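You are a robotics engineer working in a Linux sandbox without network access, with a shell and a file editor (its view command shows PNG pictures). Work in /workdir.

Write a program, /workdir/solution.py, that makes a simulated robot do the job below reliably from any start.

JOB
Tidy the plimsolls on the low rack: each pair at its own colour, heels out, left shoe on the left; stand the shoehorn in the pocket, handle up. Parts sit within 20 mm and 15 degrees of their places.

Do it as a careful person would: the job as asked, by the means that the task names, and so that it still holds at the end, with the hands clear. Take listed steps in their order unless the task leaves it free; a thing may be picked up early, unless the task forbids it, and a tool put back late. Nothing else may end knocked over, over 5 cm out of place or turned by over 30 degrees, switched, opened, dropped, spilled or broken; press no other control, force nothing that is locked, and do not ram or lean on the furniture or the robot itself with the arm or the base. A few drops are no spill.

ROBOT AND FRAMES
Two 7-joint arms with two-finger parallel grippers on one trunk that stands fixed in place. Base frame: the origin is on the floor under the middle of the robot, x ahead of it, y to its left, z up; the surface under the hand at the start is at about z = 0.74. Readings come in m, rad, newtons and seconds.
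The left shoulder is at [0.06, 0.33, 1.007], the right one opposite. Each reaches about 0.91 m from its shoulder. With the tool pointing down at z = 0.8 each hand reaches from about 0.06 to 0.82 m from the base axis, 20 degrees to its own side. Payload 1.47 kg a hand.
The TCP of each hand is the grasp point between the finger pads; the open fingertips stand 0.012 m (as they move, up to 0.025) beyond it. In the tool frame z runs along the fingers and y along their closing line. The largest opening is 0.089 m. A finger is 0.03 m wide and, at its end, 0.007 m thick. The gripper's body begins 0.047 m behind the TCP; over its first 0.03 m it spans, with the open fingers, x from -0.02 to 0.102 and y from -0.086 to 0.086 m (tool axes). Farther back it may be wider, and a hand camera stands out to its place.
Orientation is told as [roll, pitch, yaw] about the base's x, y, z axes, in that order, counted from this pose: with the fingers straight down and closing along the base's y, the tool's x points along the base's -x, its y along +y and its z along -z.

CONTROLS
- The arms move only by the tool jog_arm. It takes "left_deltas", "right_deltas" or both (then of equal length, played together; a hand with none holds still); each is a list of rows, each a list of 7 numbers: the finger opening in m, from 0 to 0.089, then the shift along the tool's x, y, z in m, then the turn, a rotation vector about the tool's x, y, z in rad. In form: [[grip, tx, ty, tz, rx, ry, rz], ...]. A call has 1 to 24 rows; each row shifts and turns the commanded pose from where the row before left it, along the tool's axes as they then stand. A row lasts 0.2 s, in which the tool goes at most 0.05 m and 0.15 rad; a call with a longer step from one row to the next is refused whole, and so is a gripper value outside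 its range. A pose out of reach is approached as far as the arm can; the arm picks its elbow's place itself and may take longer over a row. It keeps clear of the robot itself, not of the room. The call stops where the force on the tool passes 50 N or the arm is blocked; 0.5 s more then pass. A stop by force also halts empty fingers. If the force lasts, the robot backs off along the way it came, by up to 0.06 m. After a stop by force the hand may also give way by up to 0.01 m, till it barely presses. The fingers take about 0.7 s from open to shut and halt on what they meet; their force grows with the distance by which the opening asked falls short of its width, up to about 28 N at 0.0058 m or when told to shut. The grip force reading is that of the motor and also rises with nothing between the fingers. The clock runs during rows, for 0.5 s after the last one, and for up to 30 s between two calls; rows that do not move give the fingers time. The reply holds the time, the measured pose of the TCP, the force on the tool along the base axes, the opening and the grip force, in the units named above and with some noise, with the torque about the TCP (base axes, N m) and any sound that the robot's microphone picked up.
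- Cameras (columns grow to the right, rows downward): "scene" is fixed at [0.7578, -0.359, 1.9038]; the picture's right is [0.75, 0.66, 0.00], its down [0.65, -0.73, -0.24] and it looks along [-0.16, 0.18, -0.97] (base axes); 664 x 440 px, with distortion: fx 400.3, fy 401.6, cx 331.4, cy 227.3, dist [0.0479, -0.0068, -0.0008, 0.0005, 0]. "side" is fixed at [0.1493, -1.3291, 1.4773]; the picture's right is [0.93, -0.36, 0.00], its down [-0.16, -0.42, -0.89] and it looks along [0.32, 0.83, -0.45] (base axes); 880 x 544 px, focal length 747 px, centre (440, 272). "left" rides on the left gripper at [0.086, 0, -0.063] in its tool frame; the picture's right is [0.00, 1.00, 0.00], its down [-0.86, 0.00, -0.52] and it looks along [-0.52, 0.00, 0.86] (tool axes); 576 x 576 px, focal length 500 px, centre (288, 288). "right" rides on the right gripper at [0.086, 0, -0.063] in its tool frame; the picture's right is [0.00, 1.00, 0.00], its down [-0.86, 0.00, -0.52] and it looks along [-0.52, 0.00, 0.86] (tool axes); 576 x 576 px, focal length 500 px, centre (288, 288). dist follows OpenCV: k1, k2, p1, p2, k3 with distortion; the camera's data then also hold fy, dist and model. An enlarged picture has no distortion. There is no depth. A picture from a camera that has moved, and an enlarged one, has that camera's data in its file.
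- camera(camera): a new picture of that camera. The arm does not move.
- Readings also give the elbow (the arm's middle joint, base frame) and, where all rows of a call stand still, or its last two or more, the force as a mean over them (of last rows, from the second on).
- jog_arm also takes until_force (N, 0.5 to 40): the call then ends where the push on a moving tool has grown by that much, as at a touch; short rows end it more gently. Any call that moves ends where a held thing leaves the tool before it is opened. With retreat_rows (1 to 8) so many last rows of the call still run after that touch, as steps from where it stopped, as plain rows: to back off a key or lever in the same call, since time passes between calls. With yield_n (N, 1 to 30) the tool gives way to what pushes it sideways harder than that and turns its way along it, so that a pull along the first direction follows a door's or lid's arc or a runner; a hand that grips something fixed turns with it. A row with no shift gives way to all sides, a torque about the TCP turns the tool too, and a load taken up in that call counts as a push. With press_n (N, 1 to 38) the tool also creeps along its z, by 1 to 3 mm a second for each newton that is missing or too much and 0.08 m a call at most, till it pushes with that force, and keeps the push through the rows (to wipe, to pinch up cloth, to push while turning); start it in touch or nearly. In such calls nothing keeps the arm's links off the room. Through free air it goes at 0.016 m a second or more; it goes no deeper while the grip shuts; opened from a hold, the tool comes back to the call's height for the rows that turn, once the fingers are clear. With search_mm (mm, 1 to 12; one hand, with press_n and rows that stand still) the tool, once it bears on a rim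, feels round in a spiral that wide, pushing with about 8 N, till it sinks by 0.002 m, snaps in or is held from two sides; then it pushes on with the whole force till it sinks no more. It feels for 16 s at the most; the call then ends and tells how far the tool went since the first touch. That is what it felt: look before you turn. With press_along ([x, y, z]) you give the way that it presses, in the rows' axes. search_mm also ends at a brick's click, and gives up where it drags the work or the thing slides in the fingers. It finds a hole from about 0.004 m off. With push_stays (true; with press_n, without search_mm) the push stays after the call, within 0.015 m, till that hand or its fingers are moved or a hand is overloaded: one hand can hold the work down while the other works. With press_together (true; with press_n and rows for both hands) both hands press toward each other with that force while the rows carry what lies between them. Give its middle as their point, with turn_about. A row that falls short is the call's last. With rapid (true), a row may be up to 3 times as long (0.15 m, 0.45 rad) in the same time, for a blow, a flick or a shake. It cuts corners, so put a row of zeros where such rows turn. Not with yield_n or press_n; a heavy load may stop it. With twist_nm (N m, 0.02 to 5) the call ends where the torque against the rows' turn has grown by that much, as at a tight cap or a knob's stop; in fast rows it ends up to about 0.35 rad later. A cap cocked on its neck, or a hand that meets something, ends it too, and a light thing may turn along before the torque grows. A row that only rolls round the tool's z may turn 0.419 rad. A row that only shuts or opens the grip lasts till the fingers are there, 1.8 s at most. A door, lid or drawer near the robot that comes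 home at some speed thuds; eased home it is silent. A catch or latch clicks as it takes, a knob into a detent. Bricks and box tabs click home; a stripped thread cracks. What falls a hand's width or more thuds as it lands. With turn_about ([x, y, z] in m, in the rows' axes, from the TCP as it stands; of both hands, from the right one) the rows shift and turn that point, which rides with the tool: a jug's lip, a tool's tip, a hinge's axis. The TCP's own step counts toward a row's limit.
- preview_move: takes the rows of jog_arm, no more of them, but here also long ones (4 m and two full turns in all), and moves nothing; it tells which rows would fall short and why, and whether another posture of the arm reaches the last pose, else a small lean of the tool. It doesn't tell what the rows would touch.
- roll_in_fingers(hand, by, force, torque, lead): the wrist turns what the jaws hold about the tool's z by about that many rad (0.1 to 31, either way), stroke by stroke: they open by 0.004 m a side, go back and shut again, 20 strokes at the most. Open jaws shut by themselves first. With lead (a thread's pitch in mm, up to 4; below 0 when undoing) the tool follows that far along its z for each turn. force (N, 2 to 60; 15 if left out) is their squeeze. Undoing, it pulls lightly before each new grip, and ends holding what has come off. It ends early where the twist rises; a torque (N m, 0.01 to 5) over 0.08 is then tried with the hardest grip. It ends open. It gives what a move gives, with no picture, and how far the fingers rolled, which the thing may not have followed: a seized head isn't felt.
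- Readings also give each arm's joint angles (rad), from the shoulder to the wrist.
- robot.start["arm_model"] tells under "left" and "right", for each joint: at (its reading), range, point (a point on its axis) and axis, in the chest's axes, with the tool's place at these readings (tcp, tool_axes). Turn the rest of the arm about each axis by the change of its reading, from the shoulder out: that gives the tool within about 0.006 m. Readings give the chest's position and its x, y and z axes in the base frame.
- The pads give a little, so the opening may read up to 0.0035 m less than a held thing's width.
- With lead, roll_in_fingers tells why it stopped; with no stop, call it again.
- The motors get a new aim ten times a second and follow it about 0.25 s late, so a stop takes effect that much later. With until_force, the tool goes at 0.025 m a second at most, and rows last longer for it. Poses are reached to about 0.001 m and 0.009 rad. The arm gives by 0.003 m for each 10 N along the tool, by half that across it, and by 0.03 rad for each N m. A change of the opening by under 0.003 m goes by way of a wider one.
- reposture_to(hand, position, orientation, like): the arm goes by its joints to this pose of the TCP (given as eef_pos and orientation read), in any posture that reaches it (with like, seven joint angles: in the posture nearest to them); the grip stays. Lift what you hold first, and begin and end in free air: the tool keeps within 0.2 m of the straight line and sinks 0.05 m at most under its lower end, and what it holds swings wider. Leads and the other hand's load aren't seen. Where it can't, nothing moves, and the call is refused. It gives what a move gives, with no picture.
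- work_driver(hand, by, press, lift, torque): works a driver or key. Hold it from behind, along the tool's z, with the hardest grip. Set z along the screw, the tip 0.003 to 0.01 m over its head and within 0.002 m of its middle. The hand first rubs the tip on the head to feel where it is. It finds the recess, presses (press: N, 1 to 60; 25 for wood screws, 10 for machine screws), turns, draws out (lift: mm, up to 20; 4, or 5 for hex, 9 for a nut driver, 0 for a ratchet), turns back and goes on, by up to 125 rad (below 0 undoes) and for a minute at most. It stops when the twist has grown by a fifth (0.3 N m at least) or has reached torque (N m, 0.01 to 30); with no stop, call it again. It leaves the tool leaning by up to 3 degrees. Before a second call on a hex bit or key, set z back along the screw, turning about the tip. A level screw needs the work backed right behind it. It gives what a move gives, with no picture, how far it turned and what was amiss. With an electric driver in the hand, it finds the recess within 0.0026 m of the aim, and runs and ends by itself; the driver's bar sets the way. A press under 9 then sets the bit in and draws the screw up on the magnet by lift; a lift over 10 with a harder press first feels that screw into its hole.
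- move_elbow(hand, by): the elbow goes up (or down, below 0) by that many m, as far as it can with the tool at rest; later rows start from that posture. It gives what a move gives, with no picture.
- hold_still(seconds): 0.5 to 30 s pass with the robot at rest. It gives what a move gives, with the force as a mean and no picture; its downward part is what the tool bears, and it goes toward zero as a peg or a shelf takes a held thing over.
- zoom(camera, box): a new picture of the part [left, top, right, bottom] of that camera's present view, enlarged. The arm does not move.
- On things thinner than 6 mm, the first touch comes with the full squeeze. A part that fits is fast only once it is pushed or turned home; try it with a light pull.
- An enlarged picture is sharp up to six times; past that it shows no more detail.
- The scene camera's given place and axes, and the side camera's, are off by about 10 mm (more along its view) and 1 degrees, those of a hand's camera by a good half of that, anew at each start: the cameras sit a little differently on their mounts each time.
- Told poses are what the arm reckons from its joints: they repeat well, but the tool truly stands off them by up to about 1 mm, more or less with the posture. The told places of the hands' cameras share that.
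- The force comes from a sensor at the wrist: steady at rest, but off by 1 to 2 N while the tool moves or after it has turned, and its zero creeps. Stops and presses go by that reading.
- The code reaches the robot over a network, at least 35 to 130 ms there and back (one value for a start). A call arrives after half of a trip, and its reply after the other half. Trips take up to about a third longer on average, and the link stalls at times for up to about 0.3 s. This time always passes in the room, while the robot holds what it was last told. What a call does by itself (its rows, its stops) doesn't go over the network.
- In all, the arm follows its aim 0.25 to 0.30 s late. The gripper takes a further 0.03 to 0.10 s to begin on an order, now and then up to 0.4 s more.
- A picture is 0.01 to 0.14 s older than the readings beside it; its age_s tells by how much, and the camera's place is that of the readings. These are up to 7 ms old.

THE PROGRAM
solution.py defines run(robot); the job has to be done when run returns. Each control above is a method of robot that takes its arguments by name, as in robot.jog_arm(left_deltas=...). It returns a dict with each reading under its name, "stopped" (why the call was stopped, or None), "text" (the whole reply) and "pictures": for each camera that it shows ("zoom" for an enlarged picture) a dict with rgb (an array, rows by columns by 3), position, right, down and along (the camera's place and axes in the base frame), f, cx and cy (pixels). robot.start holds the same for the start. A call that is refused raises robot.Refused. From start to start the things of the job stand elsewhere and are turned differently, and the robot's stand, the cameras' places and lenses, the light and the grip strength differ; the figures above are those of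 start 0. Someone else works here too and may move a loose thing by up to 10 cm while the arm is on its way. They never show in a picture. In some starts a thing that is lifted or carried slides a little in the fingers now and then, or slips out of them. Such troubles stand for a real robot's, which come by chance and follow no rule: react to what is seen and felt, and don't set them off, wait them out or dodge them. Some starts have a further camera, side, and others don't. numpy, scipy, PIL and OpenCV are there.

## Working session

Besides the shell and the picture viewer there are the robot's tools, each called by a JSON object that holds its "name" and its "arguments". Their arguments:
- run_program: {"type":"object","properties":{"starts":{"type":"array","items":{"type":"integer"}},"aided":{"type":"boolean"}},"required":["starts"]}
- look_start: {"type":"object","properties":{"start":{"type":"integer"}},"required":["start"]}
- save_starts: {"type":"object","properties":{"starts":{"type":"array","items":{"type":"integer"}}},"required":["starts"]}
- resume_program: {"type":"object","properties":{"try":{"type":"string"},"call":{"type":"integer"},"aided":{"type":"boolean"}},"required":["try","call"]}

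Start 0 reads:
time: 0.0
left_eef_pos: [0.3821, 0.0841, 1.1189]
left_orientation: [0.0, 0.0, 0.002]
left_force: [0.0, 0.0, 0.0]
left_wrist_torque: [0.0, 0.0, 0.0]
left_width: 0.0888
left_grasp_force: 0.1
left_joint angles: [0.735, -0.234, -0.07, 1.85, -0.017, 1.525, -2.473]
left_elbow: [0.0499, 0.344, 1.304]
right_eef_pos: [0.3981, -0.2354, 1.0446]
right_orientation: [0.0, -0.001, 0.0]
right_force: [0.0, 0.0, 0.0]
right_wrist_torque: [0.0, 0.0, 0.0]
right_width: 0.0888
right_grasp_force: 0.1
right_joint angles: [1.326, -0.686, -0.778, 2.213, -0.464, 1.468, -2.416]
right_elbow: [0.0579, -0.4909, 1.258]
chest position: [0.0001, 0.0, 1.007]
chest axes: [[1.0, -0.0002, 0.0], [0.0002, 1.0, 0.0], [0.0, 0.0, 1.0]]
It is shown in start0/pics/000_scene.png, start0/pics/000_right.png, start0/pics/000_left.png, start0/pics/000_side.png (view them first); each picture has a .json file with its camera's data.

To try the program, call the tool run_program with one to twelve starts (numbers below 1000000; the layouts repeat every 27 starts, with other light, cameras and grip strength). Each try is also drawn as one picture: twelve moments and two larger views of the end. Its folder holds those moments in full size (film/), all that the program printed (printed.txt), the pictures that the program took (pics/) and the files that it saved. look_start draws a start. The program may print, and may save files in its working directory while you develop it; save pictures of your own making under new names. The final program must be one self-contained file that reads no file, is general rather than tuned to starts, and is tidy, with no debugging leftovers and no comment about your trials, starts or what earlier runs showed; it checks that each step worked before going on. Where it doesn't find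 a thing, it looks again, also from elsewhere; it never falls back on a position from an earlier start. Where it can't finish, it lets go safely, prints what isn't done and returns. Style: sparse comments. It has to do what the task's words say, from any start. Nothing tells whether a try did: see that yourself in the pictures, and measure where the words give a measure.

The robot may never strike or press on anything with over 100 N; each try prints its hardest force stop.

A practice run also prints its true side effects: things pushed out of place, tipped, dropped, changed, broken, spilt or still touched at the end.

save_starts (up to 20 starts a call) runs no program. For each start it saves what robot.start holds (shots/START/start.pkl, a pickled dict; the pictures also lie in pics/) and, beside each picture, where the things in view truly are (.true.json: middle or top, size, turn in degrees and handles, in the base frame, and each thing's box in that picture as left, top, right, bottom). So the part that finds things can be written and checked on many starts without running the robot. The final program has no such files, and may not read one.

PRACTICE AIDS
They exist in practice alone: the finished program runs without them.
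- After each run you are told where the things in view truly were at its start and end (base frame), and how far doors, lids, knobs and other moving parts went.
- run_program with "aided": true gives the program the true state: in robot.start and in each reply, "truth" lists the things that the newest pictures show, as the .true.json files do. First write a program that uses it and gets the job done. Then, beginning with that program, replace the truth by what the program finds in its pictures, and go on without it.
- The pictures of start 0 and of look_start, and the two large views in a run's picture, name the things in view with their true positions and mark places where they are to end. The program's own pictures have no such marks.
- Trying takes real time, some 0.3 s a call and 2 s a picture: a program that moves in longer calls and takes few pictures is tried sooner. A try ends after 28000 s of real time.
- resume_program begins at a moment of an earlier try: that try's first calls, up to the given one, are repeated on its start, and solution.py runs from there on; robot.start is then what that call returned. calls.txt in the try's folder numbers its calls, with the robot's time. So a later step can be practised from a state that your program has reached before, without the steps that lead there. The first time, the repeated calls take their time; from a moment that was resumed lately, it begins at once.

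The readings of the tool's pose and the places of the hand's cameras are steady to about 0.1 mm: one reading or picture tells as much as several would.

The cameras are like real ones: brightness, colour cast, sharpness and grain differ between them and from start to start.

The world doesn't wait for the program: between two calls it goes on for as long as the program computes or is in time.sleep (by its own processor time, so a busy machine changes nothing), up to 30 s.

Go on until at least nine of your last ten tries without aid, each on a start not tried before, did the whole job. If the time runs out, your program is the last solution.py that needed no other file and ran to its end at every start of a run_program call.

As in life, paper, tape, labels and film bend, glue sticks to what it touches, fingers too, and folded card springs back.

```bash
cd /workdir; ls -laR . | head -50; cat start0/pics/*.json; nproc; free -g; python3 -V
```

```text
.:
total 16
drwxr-xr-x  4 agent agent 4096 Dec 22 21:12 .
drwxr-xr-x 22 root  root  4096 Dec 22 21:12 ..
drwxr-xr-x  2 agent agent 4096 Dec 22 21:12 pics
drwxr-xr-x  3 agent agent 4096 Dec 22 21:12 start0

./pics:
total 8
drwxr-xr-x 2 agent agent 4096 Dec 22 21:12 .
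drwxr-xr-x 4 agent agent 4096 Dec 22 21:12 ..

./start0:
total 12
drwxr-xr-x 3 agent agent 4096 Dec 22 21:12 .
drwxr-xr-x 4 agent agent 4096 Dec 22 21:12 ..
drwxr-xr-x 2 agent agent 4096 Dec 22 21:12 pics

./start0/pics:
total 2076
drwxr-xr-x 2 agent agent   4096 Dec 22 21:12 .
drwxr-xr-x 3 agent agent   4096 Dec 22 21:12 ..
-rw-r--r-- 1 agent agent    194 Jan  1  1970 000_left.json
-rw-r--r-- 1 agent agent 442467 Jan  1  1970 000_left.png
-rw-r--r-- 1 agent agent    194 Jan  1  1970 000_right.json
-rw-r--r-- 1 agent agent 415270 Jan  1  1970 000_right.png
-rw-r--r-- 1 agent agent    274 Jan  1  1970 000_scene.json
-rw-r--r-- 1 agent agent 513592 Jan  1  1970 000_scene.png
-rw-r--r-- 1 agent agent    198 Jan  1  1970 000_side.json
-rw-r--r-- 1 agent agent 718994 Jan  1  1970 000_side.png
{"position": [0.2959, 0.084, 1.1829], "right": [-0.0007, 1.0, 0.0006], "down": [0.8565, 0.0004, 0.5161], "along": [0.5161, 0.0009, -0.8565], "f": 499.9, "cx": 288.0, "cy": 288.0, "age_s": 0.133}{"position": [0.3113, -0.2358, 1.1073], "right": [-0.0006, 1.0, -0.0004], "down": [0.8558, 0.0007, 0.5173], "along": [0.5173, 0.0, -0.8558], "f": 499.9, "cx": 288.0, "cy": 288.0, "age_s": 0.116}{"position": [0.7578, -0.359, 1.9038], "right": [0.7472, 0.6646, 0.0], "down": [0.6452, -0.7254, -0.24], "along": [-0.1595, 0.1793, -0.9708], "f": 400.3, "cx": 331.4, "cy": 227.3, "fy": 401.6, "dist": [0.0479, -0.0068, -0.0008, 0.0005, 0], "model": "radial", "age_s": 0.134}{"position": [0.1493, -1.3291, 1.4773], "right": [0.9323, -0.3617, 0.0], "down": [-0.1622, -0.418, -0.8938], "along": [0.3233, 0.8333, -0.4484], "f": 747.3, "cx": 440.0, "cy": 272.0, "age_s": 0.131}2
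               total        used        free      shared  buff/cache   available
Mem:               3           0           3           0           0           3
Swap:              0           0           0
Python 3.13.15
```

View /workdir/start0/pics/000_scene.png

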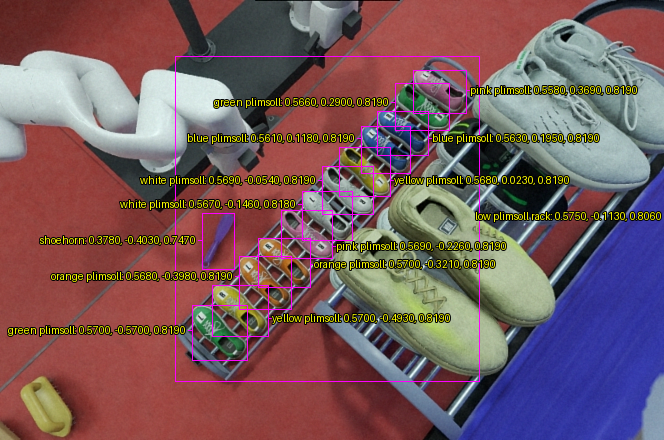

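View /workdir/start0/pics/000_right.png

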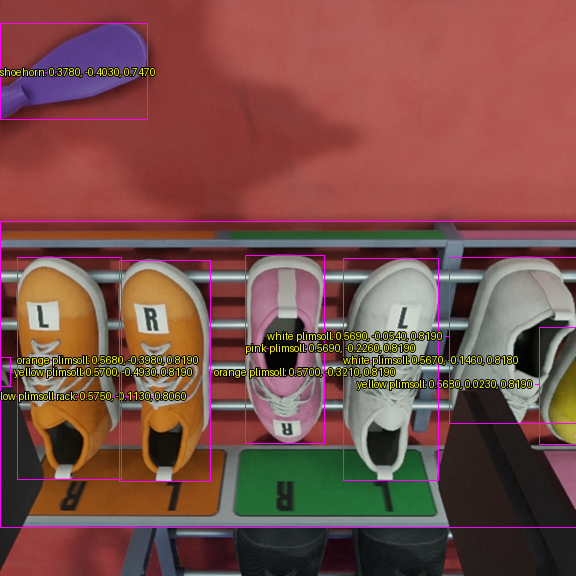

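View /workdir/start0/pics/000_left.png

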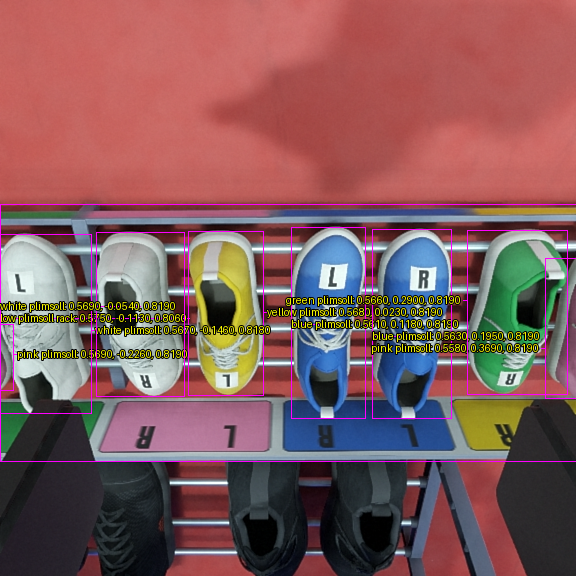

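View /workdir/start0/pics/000_side.png

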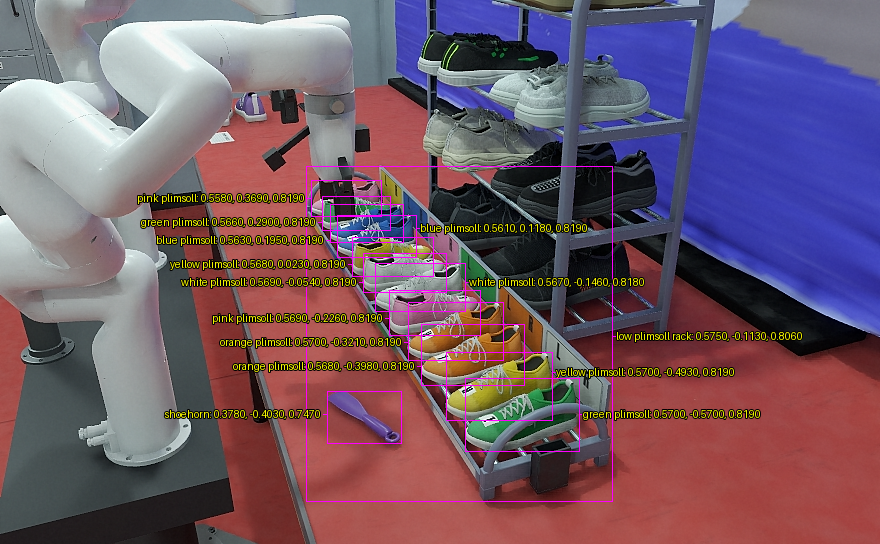

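{"name": "save_starts", "arguments": {"starts": [0,1,2,3,4,5,6,7,8,9,10,11,12,13]}}

```text
shots/0: start.pkl, pics/000_scene.true.json, pics/000_right.true.json, pics/000_left.true.json, pics/000_side.true.json
shots/1: start.pkl, pics/000_scene.true.json, pics/000_right.true.json, pics/000_left.true.json, pics/000_side.true.json
shots/2: start.pkl, pics/000_scene.true.json, pics/000_right.true.json, pics/000_left.true.json, pics/000_side.true.json
shots/3: start.pkl, pics/000_scene.true.json, pics/000_right.true.json, pics/000_left.true.json, pics/000_side.true.json
shots/4: start.pkl, pics/000_scene.true.json, pics/000_right.true.json, pics/000_left.true.json, pics/000_side.true.json
shots/5: start.pkl, pics/000_scene.true.json, pics/000_right.true.json, pics/000_left.true.json, pics/000_side.true.json
shots/6: start.pkl, pics/000_scene.true.json, pics/000_right.true.json, pics/000_left.true.json, pics/000_side.true.json
shots/7: start.pkl, pics/000_scene.true.json, pics/000_right.true.json, pics/000_left.true.json, pics/000_side.true.json
shots/8: start.pkl, pics/000_scene.true.json, pics/000_right.true.json, pics/000_left.true.json, pics/000_side.true.json
shots/9: start.pkl, pics/000_scene.true.json, pics/000_right.true.json, pics/000_left.true.json, pics/000_side.true.json
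shots/10: start.pkl, pics/000_scene.true.json, pics/000_right.true.json, pics/000_left.true.json, pics/000_side.true.json
shots/11: start.pkl, pics/000_scene.true.json, pics/000_right.true.json, pics/000_left.true.json, pics/000_side.true.json
shots/12: start.pkl, pics/000_scene.true.json, pics/000_right.true.json, pics/000_left.true.json, pics/000_side.true.json
shots/13: start.pkl, pics/000_scene.true.json, pics/000_right.true.json, pics/000_left.true.json, pics/000_side.true.json
```

{"name": "look_start", "arguments": {"start": 1}}

```text
time: 0.0
left_eef_pos: [0.4453, 0.1254, 1.0568]
left_orientation: [0.0, 0.0, 0.001]
left_force: [0.0, 0.0, 0.0]
left_wrist_torque: [0.0, 0.0, 0.0]
left_width: 0.089
left_grasp_force: 0.0
left_joint angles: [0.717, -0.15, -0.213, 1.943, -0.031, 1.346, -2.625]
left_elbow: [0.072, 0.3339, 1.3038]
right_eef_pos: [0.4502, -0.2187, 1.0627]
right_orientation: [0.002, 0.0, 0.0]
right_force: [0.0, 0.0, 0.0]
right_wrist_torque: [0.0, 0.0, 0.0]
right_width: 0.089
right_grasp_force: 0.1
right_joint angles: [1.595, -0.593, -1.004, 2.0, -0.492, 1.497, -2.424]
right_elbow: [0.1081, -0.469, 1.266]
chest position: [-0.0, 0.0001, 1.0069]
chest axes: [[1.0, -0.0002, 0.0], [0.0002, 1.0, 0.0], [0.0, 0.0, 1.0]]
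pictures: runs/002_start1/pics/000_scene.png, runs/002_start1/pics/000_right.png, runs/002_start1/pics/000_left.png, runs/002_start1/pics/000_side.png
```

```bash
cd /workdir; cat shots/0/pics/000_scene.true.json; echo; python3 -c "
import pickle
d=pickle.load(open('shots/0/start.pkl','rb'))
for k,v in d.items():
    if k=='pictures':
        for c,p in v.items(): print(c,{a:(b if a!='rgb' else b.shape) for a,b in p.items()})
    else: print(k,repr(v))
"; pip list 2>/dev/null
```

```text
{"time_s": 0.0, "things": [{"name": "low plimsoll rack", "centre": [0.575, -0.113, 0.806], "size": [1.096, 0.2, 0.132], "yaw": -89.0, "tilt": 0, "foot_top_z": [0.74, 0.872], "box": [175, 56, 479, 381]}, {"name": "yellow plimsoll", "centre": [0.568, 0.023, 0.819], "size": [0.176, 0.066, 0.068], "yaw": 2.0, "tilt": 0, "foot_top_z": [0.785, 0.853], "box": [339, 147, 390, 196]}, {"name": "yellow plimsoll", "centre": [0.57, -0.493, 0.819], "size": [0.176, 0.066, 0.068], "yaw": 179.0, "tilt": 0, "foot_top_z": [0.785, 0.853], "box": [212, 285, 268, 336]}, {"name": "blue plimsoll", "centre": [0.561, 0.118, 0.819], "size": [0.176, 0.066, 0.068], "yaw": 180.0, "tilt": 0, "foot_top_z": [0.785, 0.853], "box": [361, 126, 410, 173]}, {"name": "blue plimsoll", "centre": [0.563, 0.195, 0.819], "size": [0.176, 0.066, 0.067], "yaw": 178.0, "tilt": 0, "foot_top_z": [0.785, 0.852], "box": [377, 111, 428, 155]}, {"name": "pink plimsoll", "centre": [0.558, 0.369, 0.819], "size": [0.176, 0.066, 0.068], "yaw": -177.0, "tilt": 0, "foot_top_z": [0.785, 0.853], "box": [413, 70, 466, 113]}, {"name": "pink plimsoll", "centre": [0.569, -0.226, 0.819], "size": [0.176, 0.066, 0.068], "yaw": -1.0, "tilt": 0, "foot_top_z": [0.785, 0.853], "box": [281, 210, 332, 258]}, {"name": "green plimsoll", "centre": [0.57, -0.57,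 0.819], "size": [0.176, 0.066, 0.068], "yaw": -177.0, "tilt": 0, "foot_top_z": [0.785, 0.853], "box": [192, 305, 247, 360]}, {"name": "green plimsoll", "centre": [0.566, 0.29, 0.819], "size": [0.176, 0.066, 0.068], "yaw": 2.0, "tilt": 0, "foot_top_z": [0.785, 0.853], "box": [395, 83, 449, 130]}, {"name": "orange plimsoll", "centre": [0.568, -0.398, 0.819], "size": [0.176, 0.066, 0.067], "yaw": -179.0, "tilt": 0, "foot_top_z": [0.785, 0.852], "box": [239, 256, 291, 309]}, {"name": "orange plimsoll", "centre": [0.57, -0.321, 0.819], "size": [0.176, 0.066, 0.067], "yaw": 178.0, "tilt": 0, "foot_top_z": [0.785, 0.852], "box": [258, 238, 310, 287]}, {"name": "white plimsoll", "centre": [0.567, -0.146, 0.818], "size": [0.176, 0.066, 0.067], "yaw": 179.0, "tilt": 0, "foot_top_z": [0.785, 0.852], "box": [302, 191, 352, 240]}, {"name": "white plimsoll", "centre": [0.569, -0.054, 0.819], "size": [0.176, 0.066, 0.067], "yaw": -2.0, "tilt": 0, "foot_top_z": [0.785, 0.852], "box": [322, 166, 373, 214]}, {"name": "shoehorn", "centre": [0.378, -0.403, 0.747], "size": [0.018, 0.036, 0.175], "yaw": -70.0, "tilt": 88, "foot_top_z": [0.735, 0.759], "box": [202, 213, 234, 269]}]}
stopped None
text 'time: 0.0\nleft_eef_pos: [0.3821, 0.0841, 1.1189]\nleft_orientation: [0.0, 0.0, 0.002]\nleft_force: [0.0, 0.0, 0.0]\nleft_wrist_torque: [0.0, 0.0, 0.0]\nleft_width: 0.0888\nleft_grasp_force: 0.1\nleft_joint angles: [0.735, -0.234, -0.07, 1.85, -0.017, 1.525, -2.473]\nleft_elbow: [0.0499, 0.344, 1.304]\nright_eef_pos: [0.3981, -0.2354, 1.0446]\nright_orientation: [0.0, -0.001, 0.0]\nright_force: [0.0, 0.0, 0.0]\nright_wrist_torque: [0.0, 0.0, 0.0]\nright_width: 0.0888\nright_grasp_force: 0.1\nright_joint angles: [1.326, -0.686, -0.778, 2.213, -0.464, 1.468, -2.416]\nright_elbow: [0.0579, -0.4909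, 1.258]\nchest position: [0.0001, 0.0, 1.007]\nchest axes: [[1.0, -0.0002, 0.0], [0.0002, 1.0, 0.0], [0.0, 0.0, 1.0]]'
time 0.0
left_eef_pos [0.3821, 0.0841, 1.1189]
left_orientation [0.0, 0.0, 0.002]
left_force [0.0, 0.0, 0.0]
left_wrist_torque [0.0, 0.0, 0.0]
left_width 0.0888
left_grasp_force 0.1
left_joint angles [0.735, -0.234, -0.07, 1.85, -0.017, 1.525, -2.473]
left_elbow [0.0499, 0.344, 1.304]
right_eef_pos [0.3981, -0.2354, 1.0446]
right_orientation [0.0, -0.001, 0.0]
right_force [0.0, 0.0, 0.0]
right_wrist_torque [0.0, 0.0, 0.0]
right_width 0.0888
right_grasp_force 0.1
right_joint angles [1.326, -0.686, -0.778, 2.213, -0.464, 1.468, -2.416]
right_elbow [0.0579, -0.4909, 1.258]
chest position [0.0001, 0.0, 1.007]
chest axes [[1.0, -0.0002, 0.0], [0.0002, 1.0, 0.0], [0.0, 0.0, 1.0]]
scene {'position': array([ 0.7578, -0.359 ,  1.9038]), 'right': array([0.7472, 0.6646, 0.    ]), 'down': array([ 0.6452, -0.7254, -0.24  ]), 'along': array([-0.1595,  0.1793, -0.9708]), 'f': 400.3, 'cx': 331.4, 'cy': 227.3, 'fy': 401.6, 'dist': array([ 0.0479, -0.0068, -0.0008,  0.0005,  0.    ]), 'model': 'radial', 'age_s': 0.134, 'rgb': (440, 664, 3)}
right {'position': array([ 0.3113, -0.2358,  1.1073]), 'right': array([-6.e-04,  1.e+00, -4.e-04]), 'down': array([8.558e-01, 7.000e-04, 5.173e-01]), 'along': array([ 0.5173,  0.    , -0.8558]), 'f': 499.9, 'cx': 288.0, 'cy': 288.0, 'age_s': 0.116, 'rgb': (576, 576, 3)}
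left {'position': array([0.2959, 0.084 , 1.1829]), 'right': array([-7.e-04,  1.e+00,  6.e-04]), 'down': array([8.565e-01, 4.000e-04, 5.161e-01]), 'along': array([ 0.5161,  0.0009, -0.8565]), 'f': 499.9, 'cx': 288.0, 'cy': 288.0, 'age_s': 0.133, 'rgb': (576, 576, 3)}
side {'position': array([ 0.1493, -1.3291,  1.4773]), 'right': array([ 0.9323, -0.3617,  0.    ]), 'down': array([-0.1622, -0.418 , -0.8938]), 'along': array([ 0.3233,  0.8333, -0.4484]), 'f': 747.3, 'cx': 440.0, 'cy': 272.0, 'age_s': 0.131, 'rgb': (544, 880, 3)}
arm_model {'left': {'at': [0.73443, -0.23335, -0.07051, 1.84953, -0.01658, 1.52524, -2.47383], 'range': [[-3.05433, 3.05433], [-2.02458, 2.05949], [-3.05433, 3.05433], [-0.05236, 3.15905], [-3.05433, 3.05433], [-1.65806, 3.10669], [-3.05433, 3.05433]], 'point': [[0.06, 0.33, 0.0], [0.06, 0.33, 0.0], [0.0097, 0.3754, 0.2851], [0.05, 0.344, 0.2972], [0.3225, 0.1312, 0.3588], [0.3225, 0.1312, 0.3588], [0.3822, 0.0843, 0.2618]], 'axis': [[0.0, 0.0, -1.0], [0.6701, 0.7422, 0.0], [0.1716, -0.1549, -0.9729], [0.6176, 0.7863, -0.0163], [-0.7851, 0.6177, 0.046], [0.6183, 0.7859, 0.0003], [0.0001, -0.0005, 1.0]], 'slides': [False, False, False, False, False, False, False], 'tcp': [0.3822, 0.0844, 0.112], 'tool_axes': [[-1.0, -0.0012, 0.0001], [-0.0012, 1.0, 0.0005], [-0.0001, 0.0005, -1.0]]}, 'right': {'at': [1.32697, -0.68522, -0.77824, 2.2122, -0.46408, 1.46817, -2.41641], 'range': [[-3.05433, 3.05433], [-2.02458, 2.05949], [-3.05433, 3.05433], [-0.05236, 3.15905], [-3.05433, 3.05433], [-1.65806, 3.10669], [-3.05433, 3.05433]], 'point': [[0.06, -0.33, 0.0], [0.06, -0.33, 0.0], [0.0152, -0.51, 0.2268], [0.058, -0.4908, 0.2505], [0.341, -0.2857, 0.2845], [0.341, -0.2857, 0.2845], [0.398, -0.2353, 0.1875]], 'axis': [[0.0, 0.0, 1.0], [-0.9704, 0.2414, 0.0], [-0.1528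, -0.6142, 0.7742], [-0.5599, 0.6994, 0.4443], [0.7439, 0.6605, -0.1021], [-0.664, 0.7477, -0.0011], [0.0009, -0.0006, -1.0]], 'slides': [False, False, False, False, False, False, False], 'tcp': [0.3981, -0.2354, 0.0377], 'tool_axes': [[-1.0, -0.0009, -0.0009], [-0.0009, 1.0, -0.0006], [0.0009, -0.0006, -1.0]]}}
```

{"name": "save_starts", "arguments": {"starts": [14,15,16,17,18,19,20,21,22,23,24,25,26]}}

```text
shots/14: start.pkl, pics/000_scene.true.json, pics/000_right.true.json, pics/000_left.true.json, pics/000_side.true.json
shots/15: start.pkl, pics/000_scene.true.json, pics/000_right.true.json, pics/000_left.true.json, pics/000_side.true.json
shots/16: start.pkl, pics/000_scene.true.json, pics/000_right.true.json, pics/000_left.true.json, pics/000_side.true.json
shots/17: start.pkl, pics/000_scene.true.json, pics/000_right.true.json, pics/000_left.true.json, pics/000_side.true.json
shots/18: start.pkl, pics/000_scene.true.json, pics/000_right.true.json, pics/000_left.true.json, pics/000_side.true.json
shots/19: start.pkl, pics/000_scene.true.json, pics/000_right.true.json, pics/000_left.true.json, pics/000_side.true.json
shots/20: start.pkl, pics/000_scene.true.json, pics/000_right.true.json, pics/000_left.true.json, pics/000_side.true.json
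shots/21: start.pkl, pics/000_scene.true.json, pics/000_right.true.json, pics/000_left.true.json, pics/000_side.true.json
shots/22: start.pkl, pics/000_scene.true.json, pics/000_right.true.json, pics/000_left.true.json, pics/000_side.true.json
shots/23: start.pkl, pics/000_scene.true.json, pics/000_right.true.json, pics/000_left.true.json, pics/000_side.true.json
shots/24: start.pkl, pics/000_scene.true.json, pics/000_right.true.json, pics/000_left.true.json, pics/000_side.true.json
shots/25: start.pkl, pics/000_scene.true.json, pics/000_right.true.json, pics/000_left.true.json, pics/000_side.true.json
shots/26: start.pkl, pics/000_scene.true.json, pics/000_right.true.json, pics/000_left.true.json, pics/000_side.true.json
```

View /workdir/runs/002_start1/pics/000_scene.png

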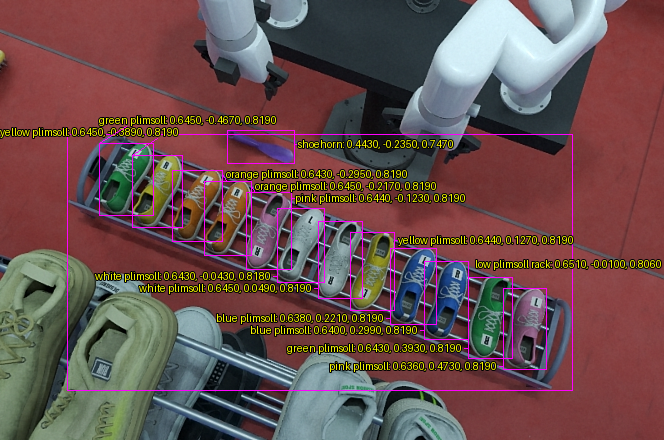

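View /workdir/runs/002_start1/pics/000_side.png

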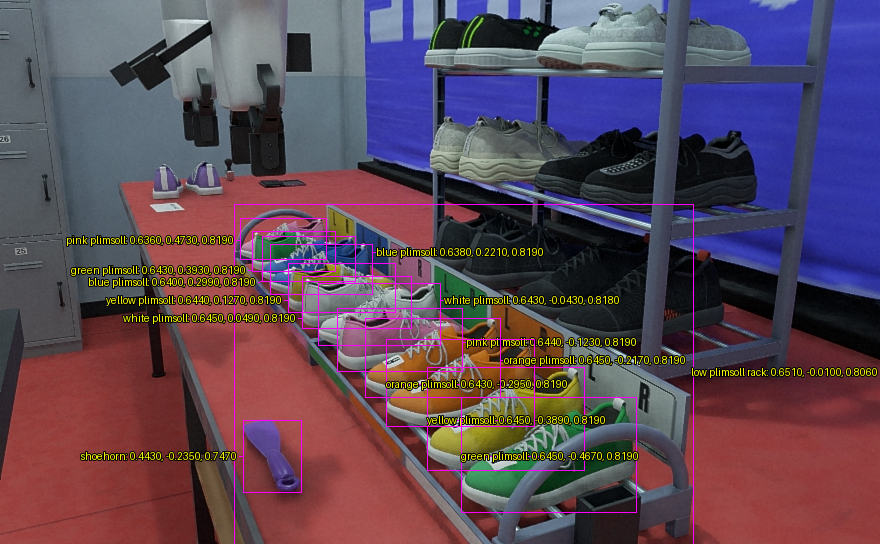

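```bash
cd /workdir; cat > tab.py <<'E'
import json,glob,pickle,numpy as np
for s in range(27):
    T={}
    best=None
    for f in glob.glob(f'shots/{s}/pics/*.true.json'):
        t=json.load(open(f))['things']
        for x in t: T[(x['name'],tuple(x['centre']))]=x
    t=list(T.values())
    r=[x for x in t if 'rack' in x['name']][0]
    h=[x for x in t if 'horn' in x['name']]
    sh=sorted([x for x in t if x['name'].endswith('plimsoll')],key=lambda x:-x['centre'][1])
    d=pickle.load(open(f'shots/{s}/start.pkl','rb'))
    print(s,r['centre'],r['yaw'],r['size'],'horn',[(x['centre'],x['yaw'],x['tilt']) for x in h],d['chest position'],list(d['pictures']), set(x['name'] for x in t if 'plimsoll' not in x['name']))
    print('   ',' '.join(f"{x['name'][:2]}{x['yaw']:.0f}" for x in sh), sh[0]['size'],d['left_eef_pos'],d['right_eef_pos'])
E
python3 tab.py
python3 -c "
from PIL import Image
for k in range(3):
    W=Image.new('RGB',(664*3,440*3))
    for i in range(9):
        W.paste(Image.open(f'shots/{k*9+i}/pics/000_scene.png').resize((664,440)),(664*(i%3),440*(i//3)))
    W.save(f'pics/scenes{k}.png')
"
```

```text
0 [0.575, -0.113, 0.806] -89.0 [1.096, 0.2, 0.132] horn [([0.378, -0.403, 0.747], -70.0, 88)] [0.0001, 0.0, 1.007] ['scene', 'right', 'left', 'side'] {'shoehorn'}
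    pi-177 gr2 bl178 bl180 ye2 wh-2 wh179 pi-1 or178 or-179 ye179 gr-177 [0.176, 0.066, 0.068] [0.3821, 0.0841, 1.1189] [0.3981, -0.2354, 1.0446]
1 [0.651, -0.01, 0.806] -90.0 [1.096, 0.2, 0.132] horn [([0.443, -0.235, 0.747], -90.0, 88)] [-0.0, 0.0001, 1.0069] ['scene', 'right', 'left', 'side'] {'shoehorn'}
    pi-177 gr2 bl178 bl180 ye2 wh-2 wh179 pi-1 or178 or-180 ye179 gr-177 [0.176, 0.066, 0.068] [0.4453, 0.1254, 1.0568] [0.4502, -0.2187, 1.0627]
2 [0.557, -0.046, 0.806] -88.0 [1.096, 0.2, 0.132] horn [([0.315, -0.253, 0.747], -91.0, 88)] [0.0, 0.0, 1.0069] ['scene', 'right', 'left', 'side'] {'trail shoe', 'shoehorn'}
    pi-176 gr4 bl180 bl-179 ye3 wh0 wh-179 pi0 or180 or-178 ye-179 gr-176 [0.176, 0.066, 0.068] [0.4358, 0.1551, 1.0353] [0.3968, -0.2386, 1.0639]
3 [0.659, 0.041, 0.806] -89.0 [1.096, 0.2, 0.132] horn [([0.474, -0.211, 0.747], -99.0, 88)] [-0.0, 0.0, 1.007] ['scene', 'right', 'left', 'side'] {'shoehorn'}
    pi-176 gr3 bl179 bl-179 ye3 wh-1 wh-180 pi0 or179 or-179 ye-180 gr-176 [0.176, 0.066, 0.068] [0.4218, 0.1905, 1.0403] [0.4445, -0.1292, 1.0484]
4 [0.609, 0.105, 0.806] -93.0 [1.096, 0.2, 0.132] horn [([0.416, -0.213, 0.747], -98.0, 88)] [0.0001, -0.0, 1.0072] ['scene', 'right', 'left', 'side'] {'shoehorn'}
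    pi180 gr-1 bl175 bl177 ye-1 wh-5 wh176 pi-4 or175 or177 ye176 gr179 [0.176, 0.066, 0.068] [0.345, 0.1856, 1.1177] [0.4419, -0.1377, 1.0556]
5 [0.573, 0.062, 0.806] -91.0 [1.096, 0.2, 0.132] horn [([0.363, -0.328, 0.747], -80.0, 88)] [-0.0001, -0.0001, 1.0071] ['scene', 'right', 'left', 'side'] {'shoehorn'}
    pi-178 gr1 bl177 bl178 ye1 wh-3 wh178 pi-2 or177 or179 ye178 gr-179 [0.176, 0.066, 0.068] [0.3636, 0.146, 1.1007] [0.4513, -0.1044, 1.0354]
6 [0.536, 0.056, 0.806] -90.0 [1.096, 0.2, 0.132] horn [([0.371, -0.181, 0.747], -75.0, 88)] [-0.0, -0.0002, 1.007] ['scene', 'right', 'left', 'side'] {'shoehorn'}
    pi-177 gr2 bl178 bl180 ye2 wh-2 wh179 pi-1 or178 or-180 ye179 gr-177 [0.176, 0.066, 0.068] [0.3508, 0.1733, 1.1073] [0.4212, -0.1911, 1.0326]
7 [0.556, -0.012, 0.806] -90.0 [1.096, 0.2, 0.132] horn [([0.399, -0.243, 0.747], -101.0, 88)] [-0.0, 0.0, 1.0071] ['scene', 'right', 'left', 'side'] {'shoehorn'}
    pi-178 gr2 bl178 bl179 ye2 wh-2 wh179 pi-1 or178 or180 ye179 gr-178 [0.176, 0.066, 0.068] [0.3702, 0.1267, 1.1385] [0.396, -0.2394, 1.0662]
8 [0.545, 0.077, 0.806] -89.0 [1.096, 0.2, 0.132] horn [([0.349, -0.192, 0.747], -86.0, 88)] [0.0001, -0.0, 1.0071] ['scene', 'right', 'left', 'side'] {'shoehorn'}
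    pi-176 gr3 bl179 bl-179 ye3 wh-1 wh-180 pi0 or179 or-179 ye-180 gr-176 [0.176, 0.066, 0.068] [0.4201, 0.1944, 1.0508] [0.4345, -0.1592, 1.0622]
9 [0.676, -0.008, 0.806] -93.0 [1.096, 0.2, 0.132] horn [([0.492, -0.187, 0.747], -78.0, 88)] [-0.0, -0.0001, 1.0071] ['scene', 'right', 'left', 'side'] {'shoehorn'}
    pi180 gr-1 bl175 bl177 ye-1 wh-5 wh176 pi-4 or175 or177 ye176 gr180 [0.176, 0.066, 0.068] [0.4185, 0.1971, 1.079] [0.4308, -0.1687, 1.0386]
10 [0.676, 0.206, 0.806] -88.0 [1.096, 0.2, 0.132] horn [([0.492, -0.205, 0.747], -80.0, 88)] [0.0, -0.0001, 1.0071] ['scene', 'right', 'left', 'side'] {'shoehorn'}
    pi-175 gr4 bl180 bl-178 ye4 wh0 wh-179 pi1 or-180 or-178 ye-179 gr-175 [0.176, 0.066, 0.068] [0.2707, 0.6705, 1.0474] [0.3855, -0.0707, 1.1276]
11 [0.624, 0.139, 0.806] -91.0 [1.096, 0.2, 0.132] horn [([0.442, -0.243, 0.747], -119.0, 88)] [-0.0001, -0.0, 1.007] ['scene', 'right', 'left', 'side'] {'shoehorn'}
    pi-178 gr1 bl177 bl179 ye1 wh-3 wh178 pi-2 or177 or179 ye178 gr-178 [0.176, 0.066, 0.068] [0.3806, 0.2629, 1.0829] [0.386, -0.0696, 1.0642]
12 [0.629, 0.14, 0.806] -90.0 [1.096, 0.2, 0.132] horn [([0.468, -0.267, 0.747], -80.0, 88)] [-0.0, 0.0001, 1.007] ['scene', 'right', 'left', 'side'] {'shoehorn'}
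    pi-177 gr2 bl178 bl180 ye2 wh-2 wh179 pi-1 or178 or-180 ye179 gr-177 [0.176, 0.066, 0.068] [0.3664, 0.2825, 1.1427] [0.385, -0.0712, 1.0697]
13 [0.562, 0.198, 0.806] -91.0 [1.096, 0.2, 0.132] horn [([0.394, -0.102, 0.747], -100.0, 88)] [0.0001, 0.0001, 1.007] ['scene', 'right', 'left', 'side'] {'trail shoe', 'shoehorn'}
    pi-178 gr1 bl177 bl178 ye1 wh-3 wh178 pi-2 or177 or179 ye178 gr-179 [0.176, 0.066, 0.068] [0.494, 0.3561, 1.0523] [0.3878, -0.0519, 1.1013]
14 [0.582, 0.01, 0.806] -92.0 [1.096, 0.2, 0.132] horn [([0.37, -0.181, 0.747], -98.0, 88)] [0.0, 0.0001, 1.0069] ['scene', 'right', 'left', 'side'] {'shoehorn'}
    pi-180 gr-1 bl175 bl177 ye-1 wh-4 wh177 pi-4 or176 or178 ye177 gr-180 [0.176, 0.066, 0.068] [0.3692, 0.1316, 1.1237] [0.3643, -0.143, 1.084]
15 [0.559, 0.09, 0.806] -87.0 [1.096, 0.2, 0.132] horn [([0.358, -0.227, 0.747], -83.0, 88)] [0.0, 0.0001, 1.0068] ['scene', 'right', 'left', 'side'] {'shoehorn'}
    pi-175 gr5 bl-179 bl-178 ye5 wh1 wh-178 pi2 or-179 or-177 ye-178 gr-175 [0.176, 0.066, 0.068] [0.3918, 0.2461, 1.0929] [0.3852, -0.071, 1.1383]
16 [0.523, -0.077, 0.806] -93.0 [1.096, 0.2, 0.132] horn [([0.318, -0.221, 0.747], -79.0, 88)] [0.0, 0.0, 1.007] ['scene', 'right', 'left', 'side'] {'trail shoe', 'shoehorn'}
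    pi179 gr-1 bl175 bl176 ye-2 wh-5 wh176 pi-4 or175 or177 ye176 gr179 [0.176, 0.066, 0.068] [0.3776, 0.1046, 1.0748] [0.4456, -0.2941, 1.0465]
17 [0.592, 0.174, 0.806] -88.0 [1.096, 0.2, 0.132] horn [([0.384, -0.173, 0.747], -95.0, 88)] [0.0, 0.0001, 1.0072] ['scene', 'right', 'left', 'side'] {'shoehorn'}
    pi-176 gr4 bl180 bl-179 ye4 wh0 wh-179 pi1 or180 or-178 ye-179 gr-176 [0.176, 0.066, 0.068] [0.3704, 0.2781, 1.1006] [0.4594, -0.0555, 1.1232]
18 [0.615, 0.115, 0.806] -92.0 [1.096, 0.2, 0.132] horn [([0.45, -0.176, 0.747], -92.0, 88)] [0.0002, 0.0, 1.0071] ['scene', 'right', 'left', 'side'] {'shoehorn'}
    pi-180 gr0 bl176 bl177 ye-1 wh-4 wh177 pi-3 or176 or178 ye177 gr-180 [0.176, 0.066, 0.068] [0.3261, 0.2168, 1.1299] [0.4457, -0.1239, 1.0468]
19 [0.671, -0.018, 0.806] -86.0 [1.096, 0.2, 0.132] horn [([0.479, -0.272, 0.747], -105.0, 88)] [0.0003, -0.0, 1.007] ['scene', 'right', 'left', 'side'] {'shoehorn'}
    pi-174 gr5 bl-179 bl-177 ye5 wh1 wh-178 pi2 or-179 or-176 ye-177 gr-174 [0.176, 0.066, 0.068] [0.4349, 0.1577, 1.0353] [0.4035, -0.2264, 1.0671]
20 [0.617, 0.07, 0.806] -90.0 [1.096, 0.2, 0.132] horn [([0.41, -0.09, 0.747], -96.0, 88)] [0.0001, -0.0001, 1.007] ['scene', 'right', 'left', 'side'] {'shoehorn'}
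    pi-178 gr1 bl177 bl179 ye1 wh-3 wh178 pi-2 or177 or180 ye178 gr-178 [0.176, 0.066, 0.068] [0.395, 0.2412, 1.1217] [0.4406, -0.1421, 1.034]
21 [0.564, 0.021, 0.806] -90.0 [1.096, 0.2, 0.132] horn [([0.412, -0.282, 0.747], -88.0, 88)] [0.0, -0.0001, 1.0071] ['scene', 'right', 'left', 'side'] {'shoehorn'}
    pi-178 gr2 bl178 bl179 ye1 wh-2 wh179 pi-1 or178 or180 ye179 gr-178 [0.176, 0.066, 0.068] [0.3637, 0.1453, 1.118] [0.4223, -0.1889, 1.0681]
22 [0.681, 0.129, 0.806] -90.0 [1.096, 0.2, 0.132] horn [([0.506, -0.148, 0.747], -82.0, 88)] [0.0, -0.0, 1.0069] ['scene', 'right', 'left', 'side'] {'shoehorn'}
    pi-177 gr2 bl178 bl180 ye2 wh-2 wh179 pi-1 or178 or-180 ye179 gr-177 [0.176, 0.066, 0.068] [0.3858, 0.2554, 1.0888] [0.4476, -0.1188, 1.052]
23 [0.639, 0.124, 0.806] -89.0 [1.096, 0.2, 0.132] horn [([0.476, -0.188, 0.747], -105.0, 88)] [0.0, -0.0001, 1.007] ['scene', 'right', 'left', 'side'] {'shoehorn'}
    pi-177 gr3 bl179 bl-180 ye2 wh-1 wh180 pi-1 or179 or-179 ye180 gr-177 [0.176, 0.066, 0.068] [0.3057, 0.6464, 1.118] [0.3849, -0.0723, 1.1353]
24 [0.663, 0.128, 0.806] -94.0 [1.096, 0.2, 0.132] horn [([0.463, -0.173, 0.747], -79.0, 88)] [-0.0, -0.0001, 1.0069] ['scene', 'right', 'left', 'side'] {'shoehorn'}
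    pi179 gr-2 bl174 bl176 ye-2 wh-6 wh175 pi-5 or174 or176 ye175 gr179 [0.176, 0.066, 0.068] [0.3472, 0.1813, 1.1313] [0.4413, -0.1398, 1.0455]
25 [0.594, -0.126, 0.806] 90.0 [1.096, 0.2, 0.132] horn [([0.397, -0.277, 0.747], -97.0, 88)] [-0.0002, 0.0001, 1.007] ['scene', 'right', 'left', 'side'] {'shoehorn'}
    gr2 ye-1 or0 or-2 pi178 wh-1 wh178 ye-179 bl-1 bl-2 gr-178 pi2 [0.176, 0.066, 0.068] [0.3813, 0.0892, 1.1429] [0.3715, -0.2756, 1.1201]
26 [0.59, 0.167, 0.806] 89.0 [1.096, 0.2, 0.132] horn [([0.438, -0.278, 0.747], -92.0, 88)] [0.0, -0.0001, 1.0069] ['scene', 'right', 'left', 'side'] {'shoehorn'}
    gr1 ye-2 or-1 or-3 pi178 wh-2 wh177 ye-179 bl-2 bl-3 gr-179 pi1 [0.176, 0.066, 0.068] [0.3765, 0.269, 1.1096] [0.46, -0.0496, 1.1224]
```

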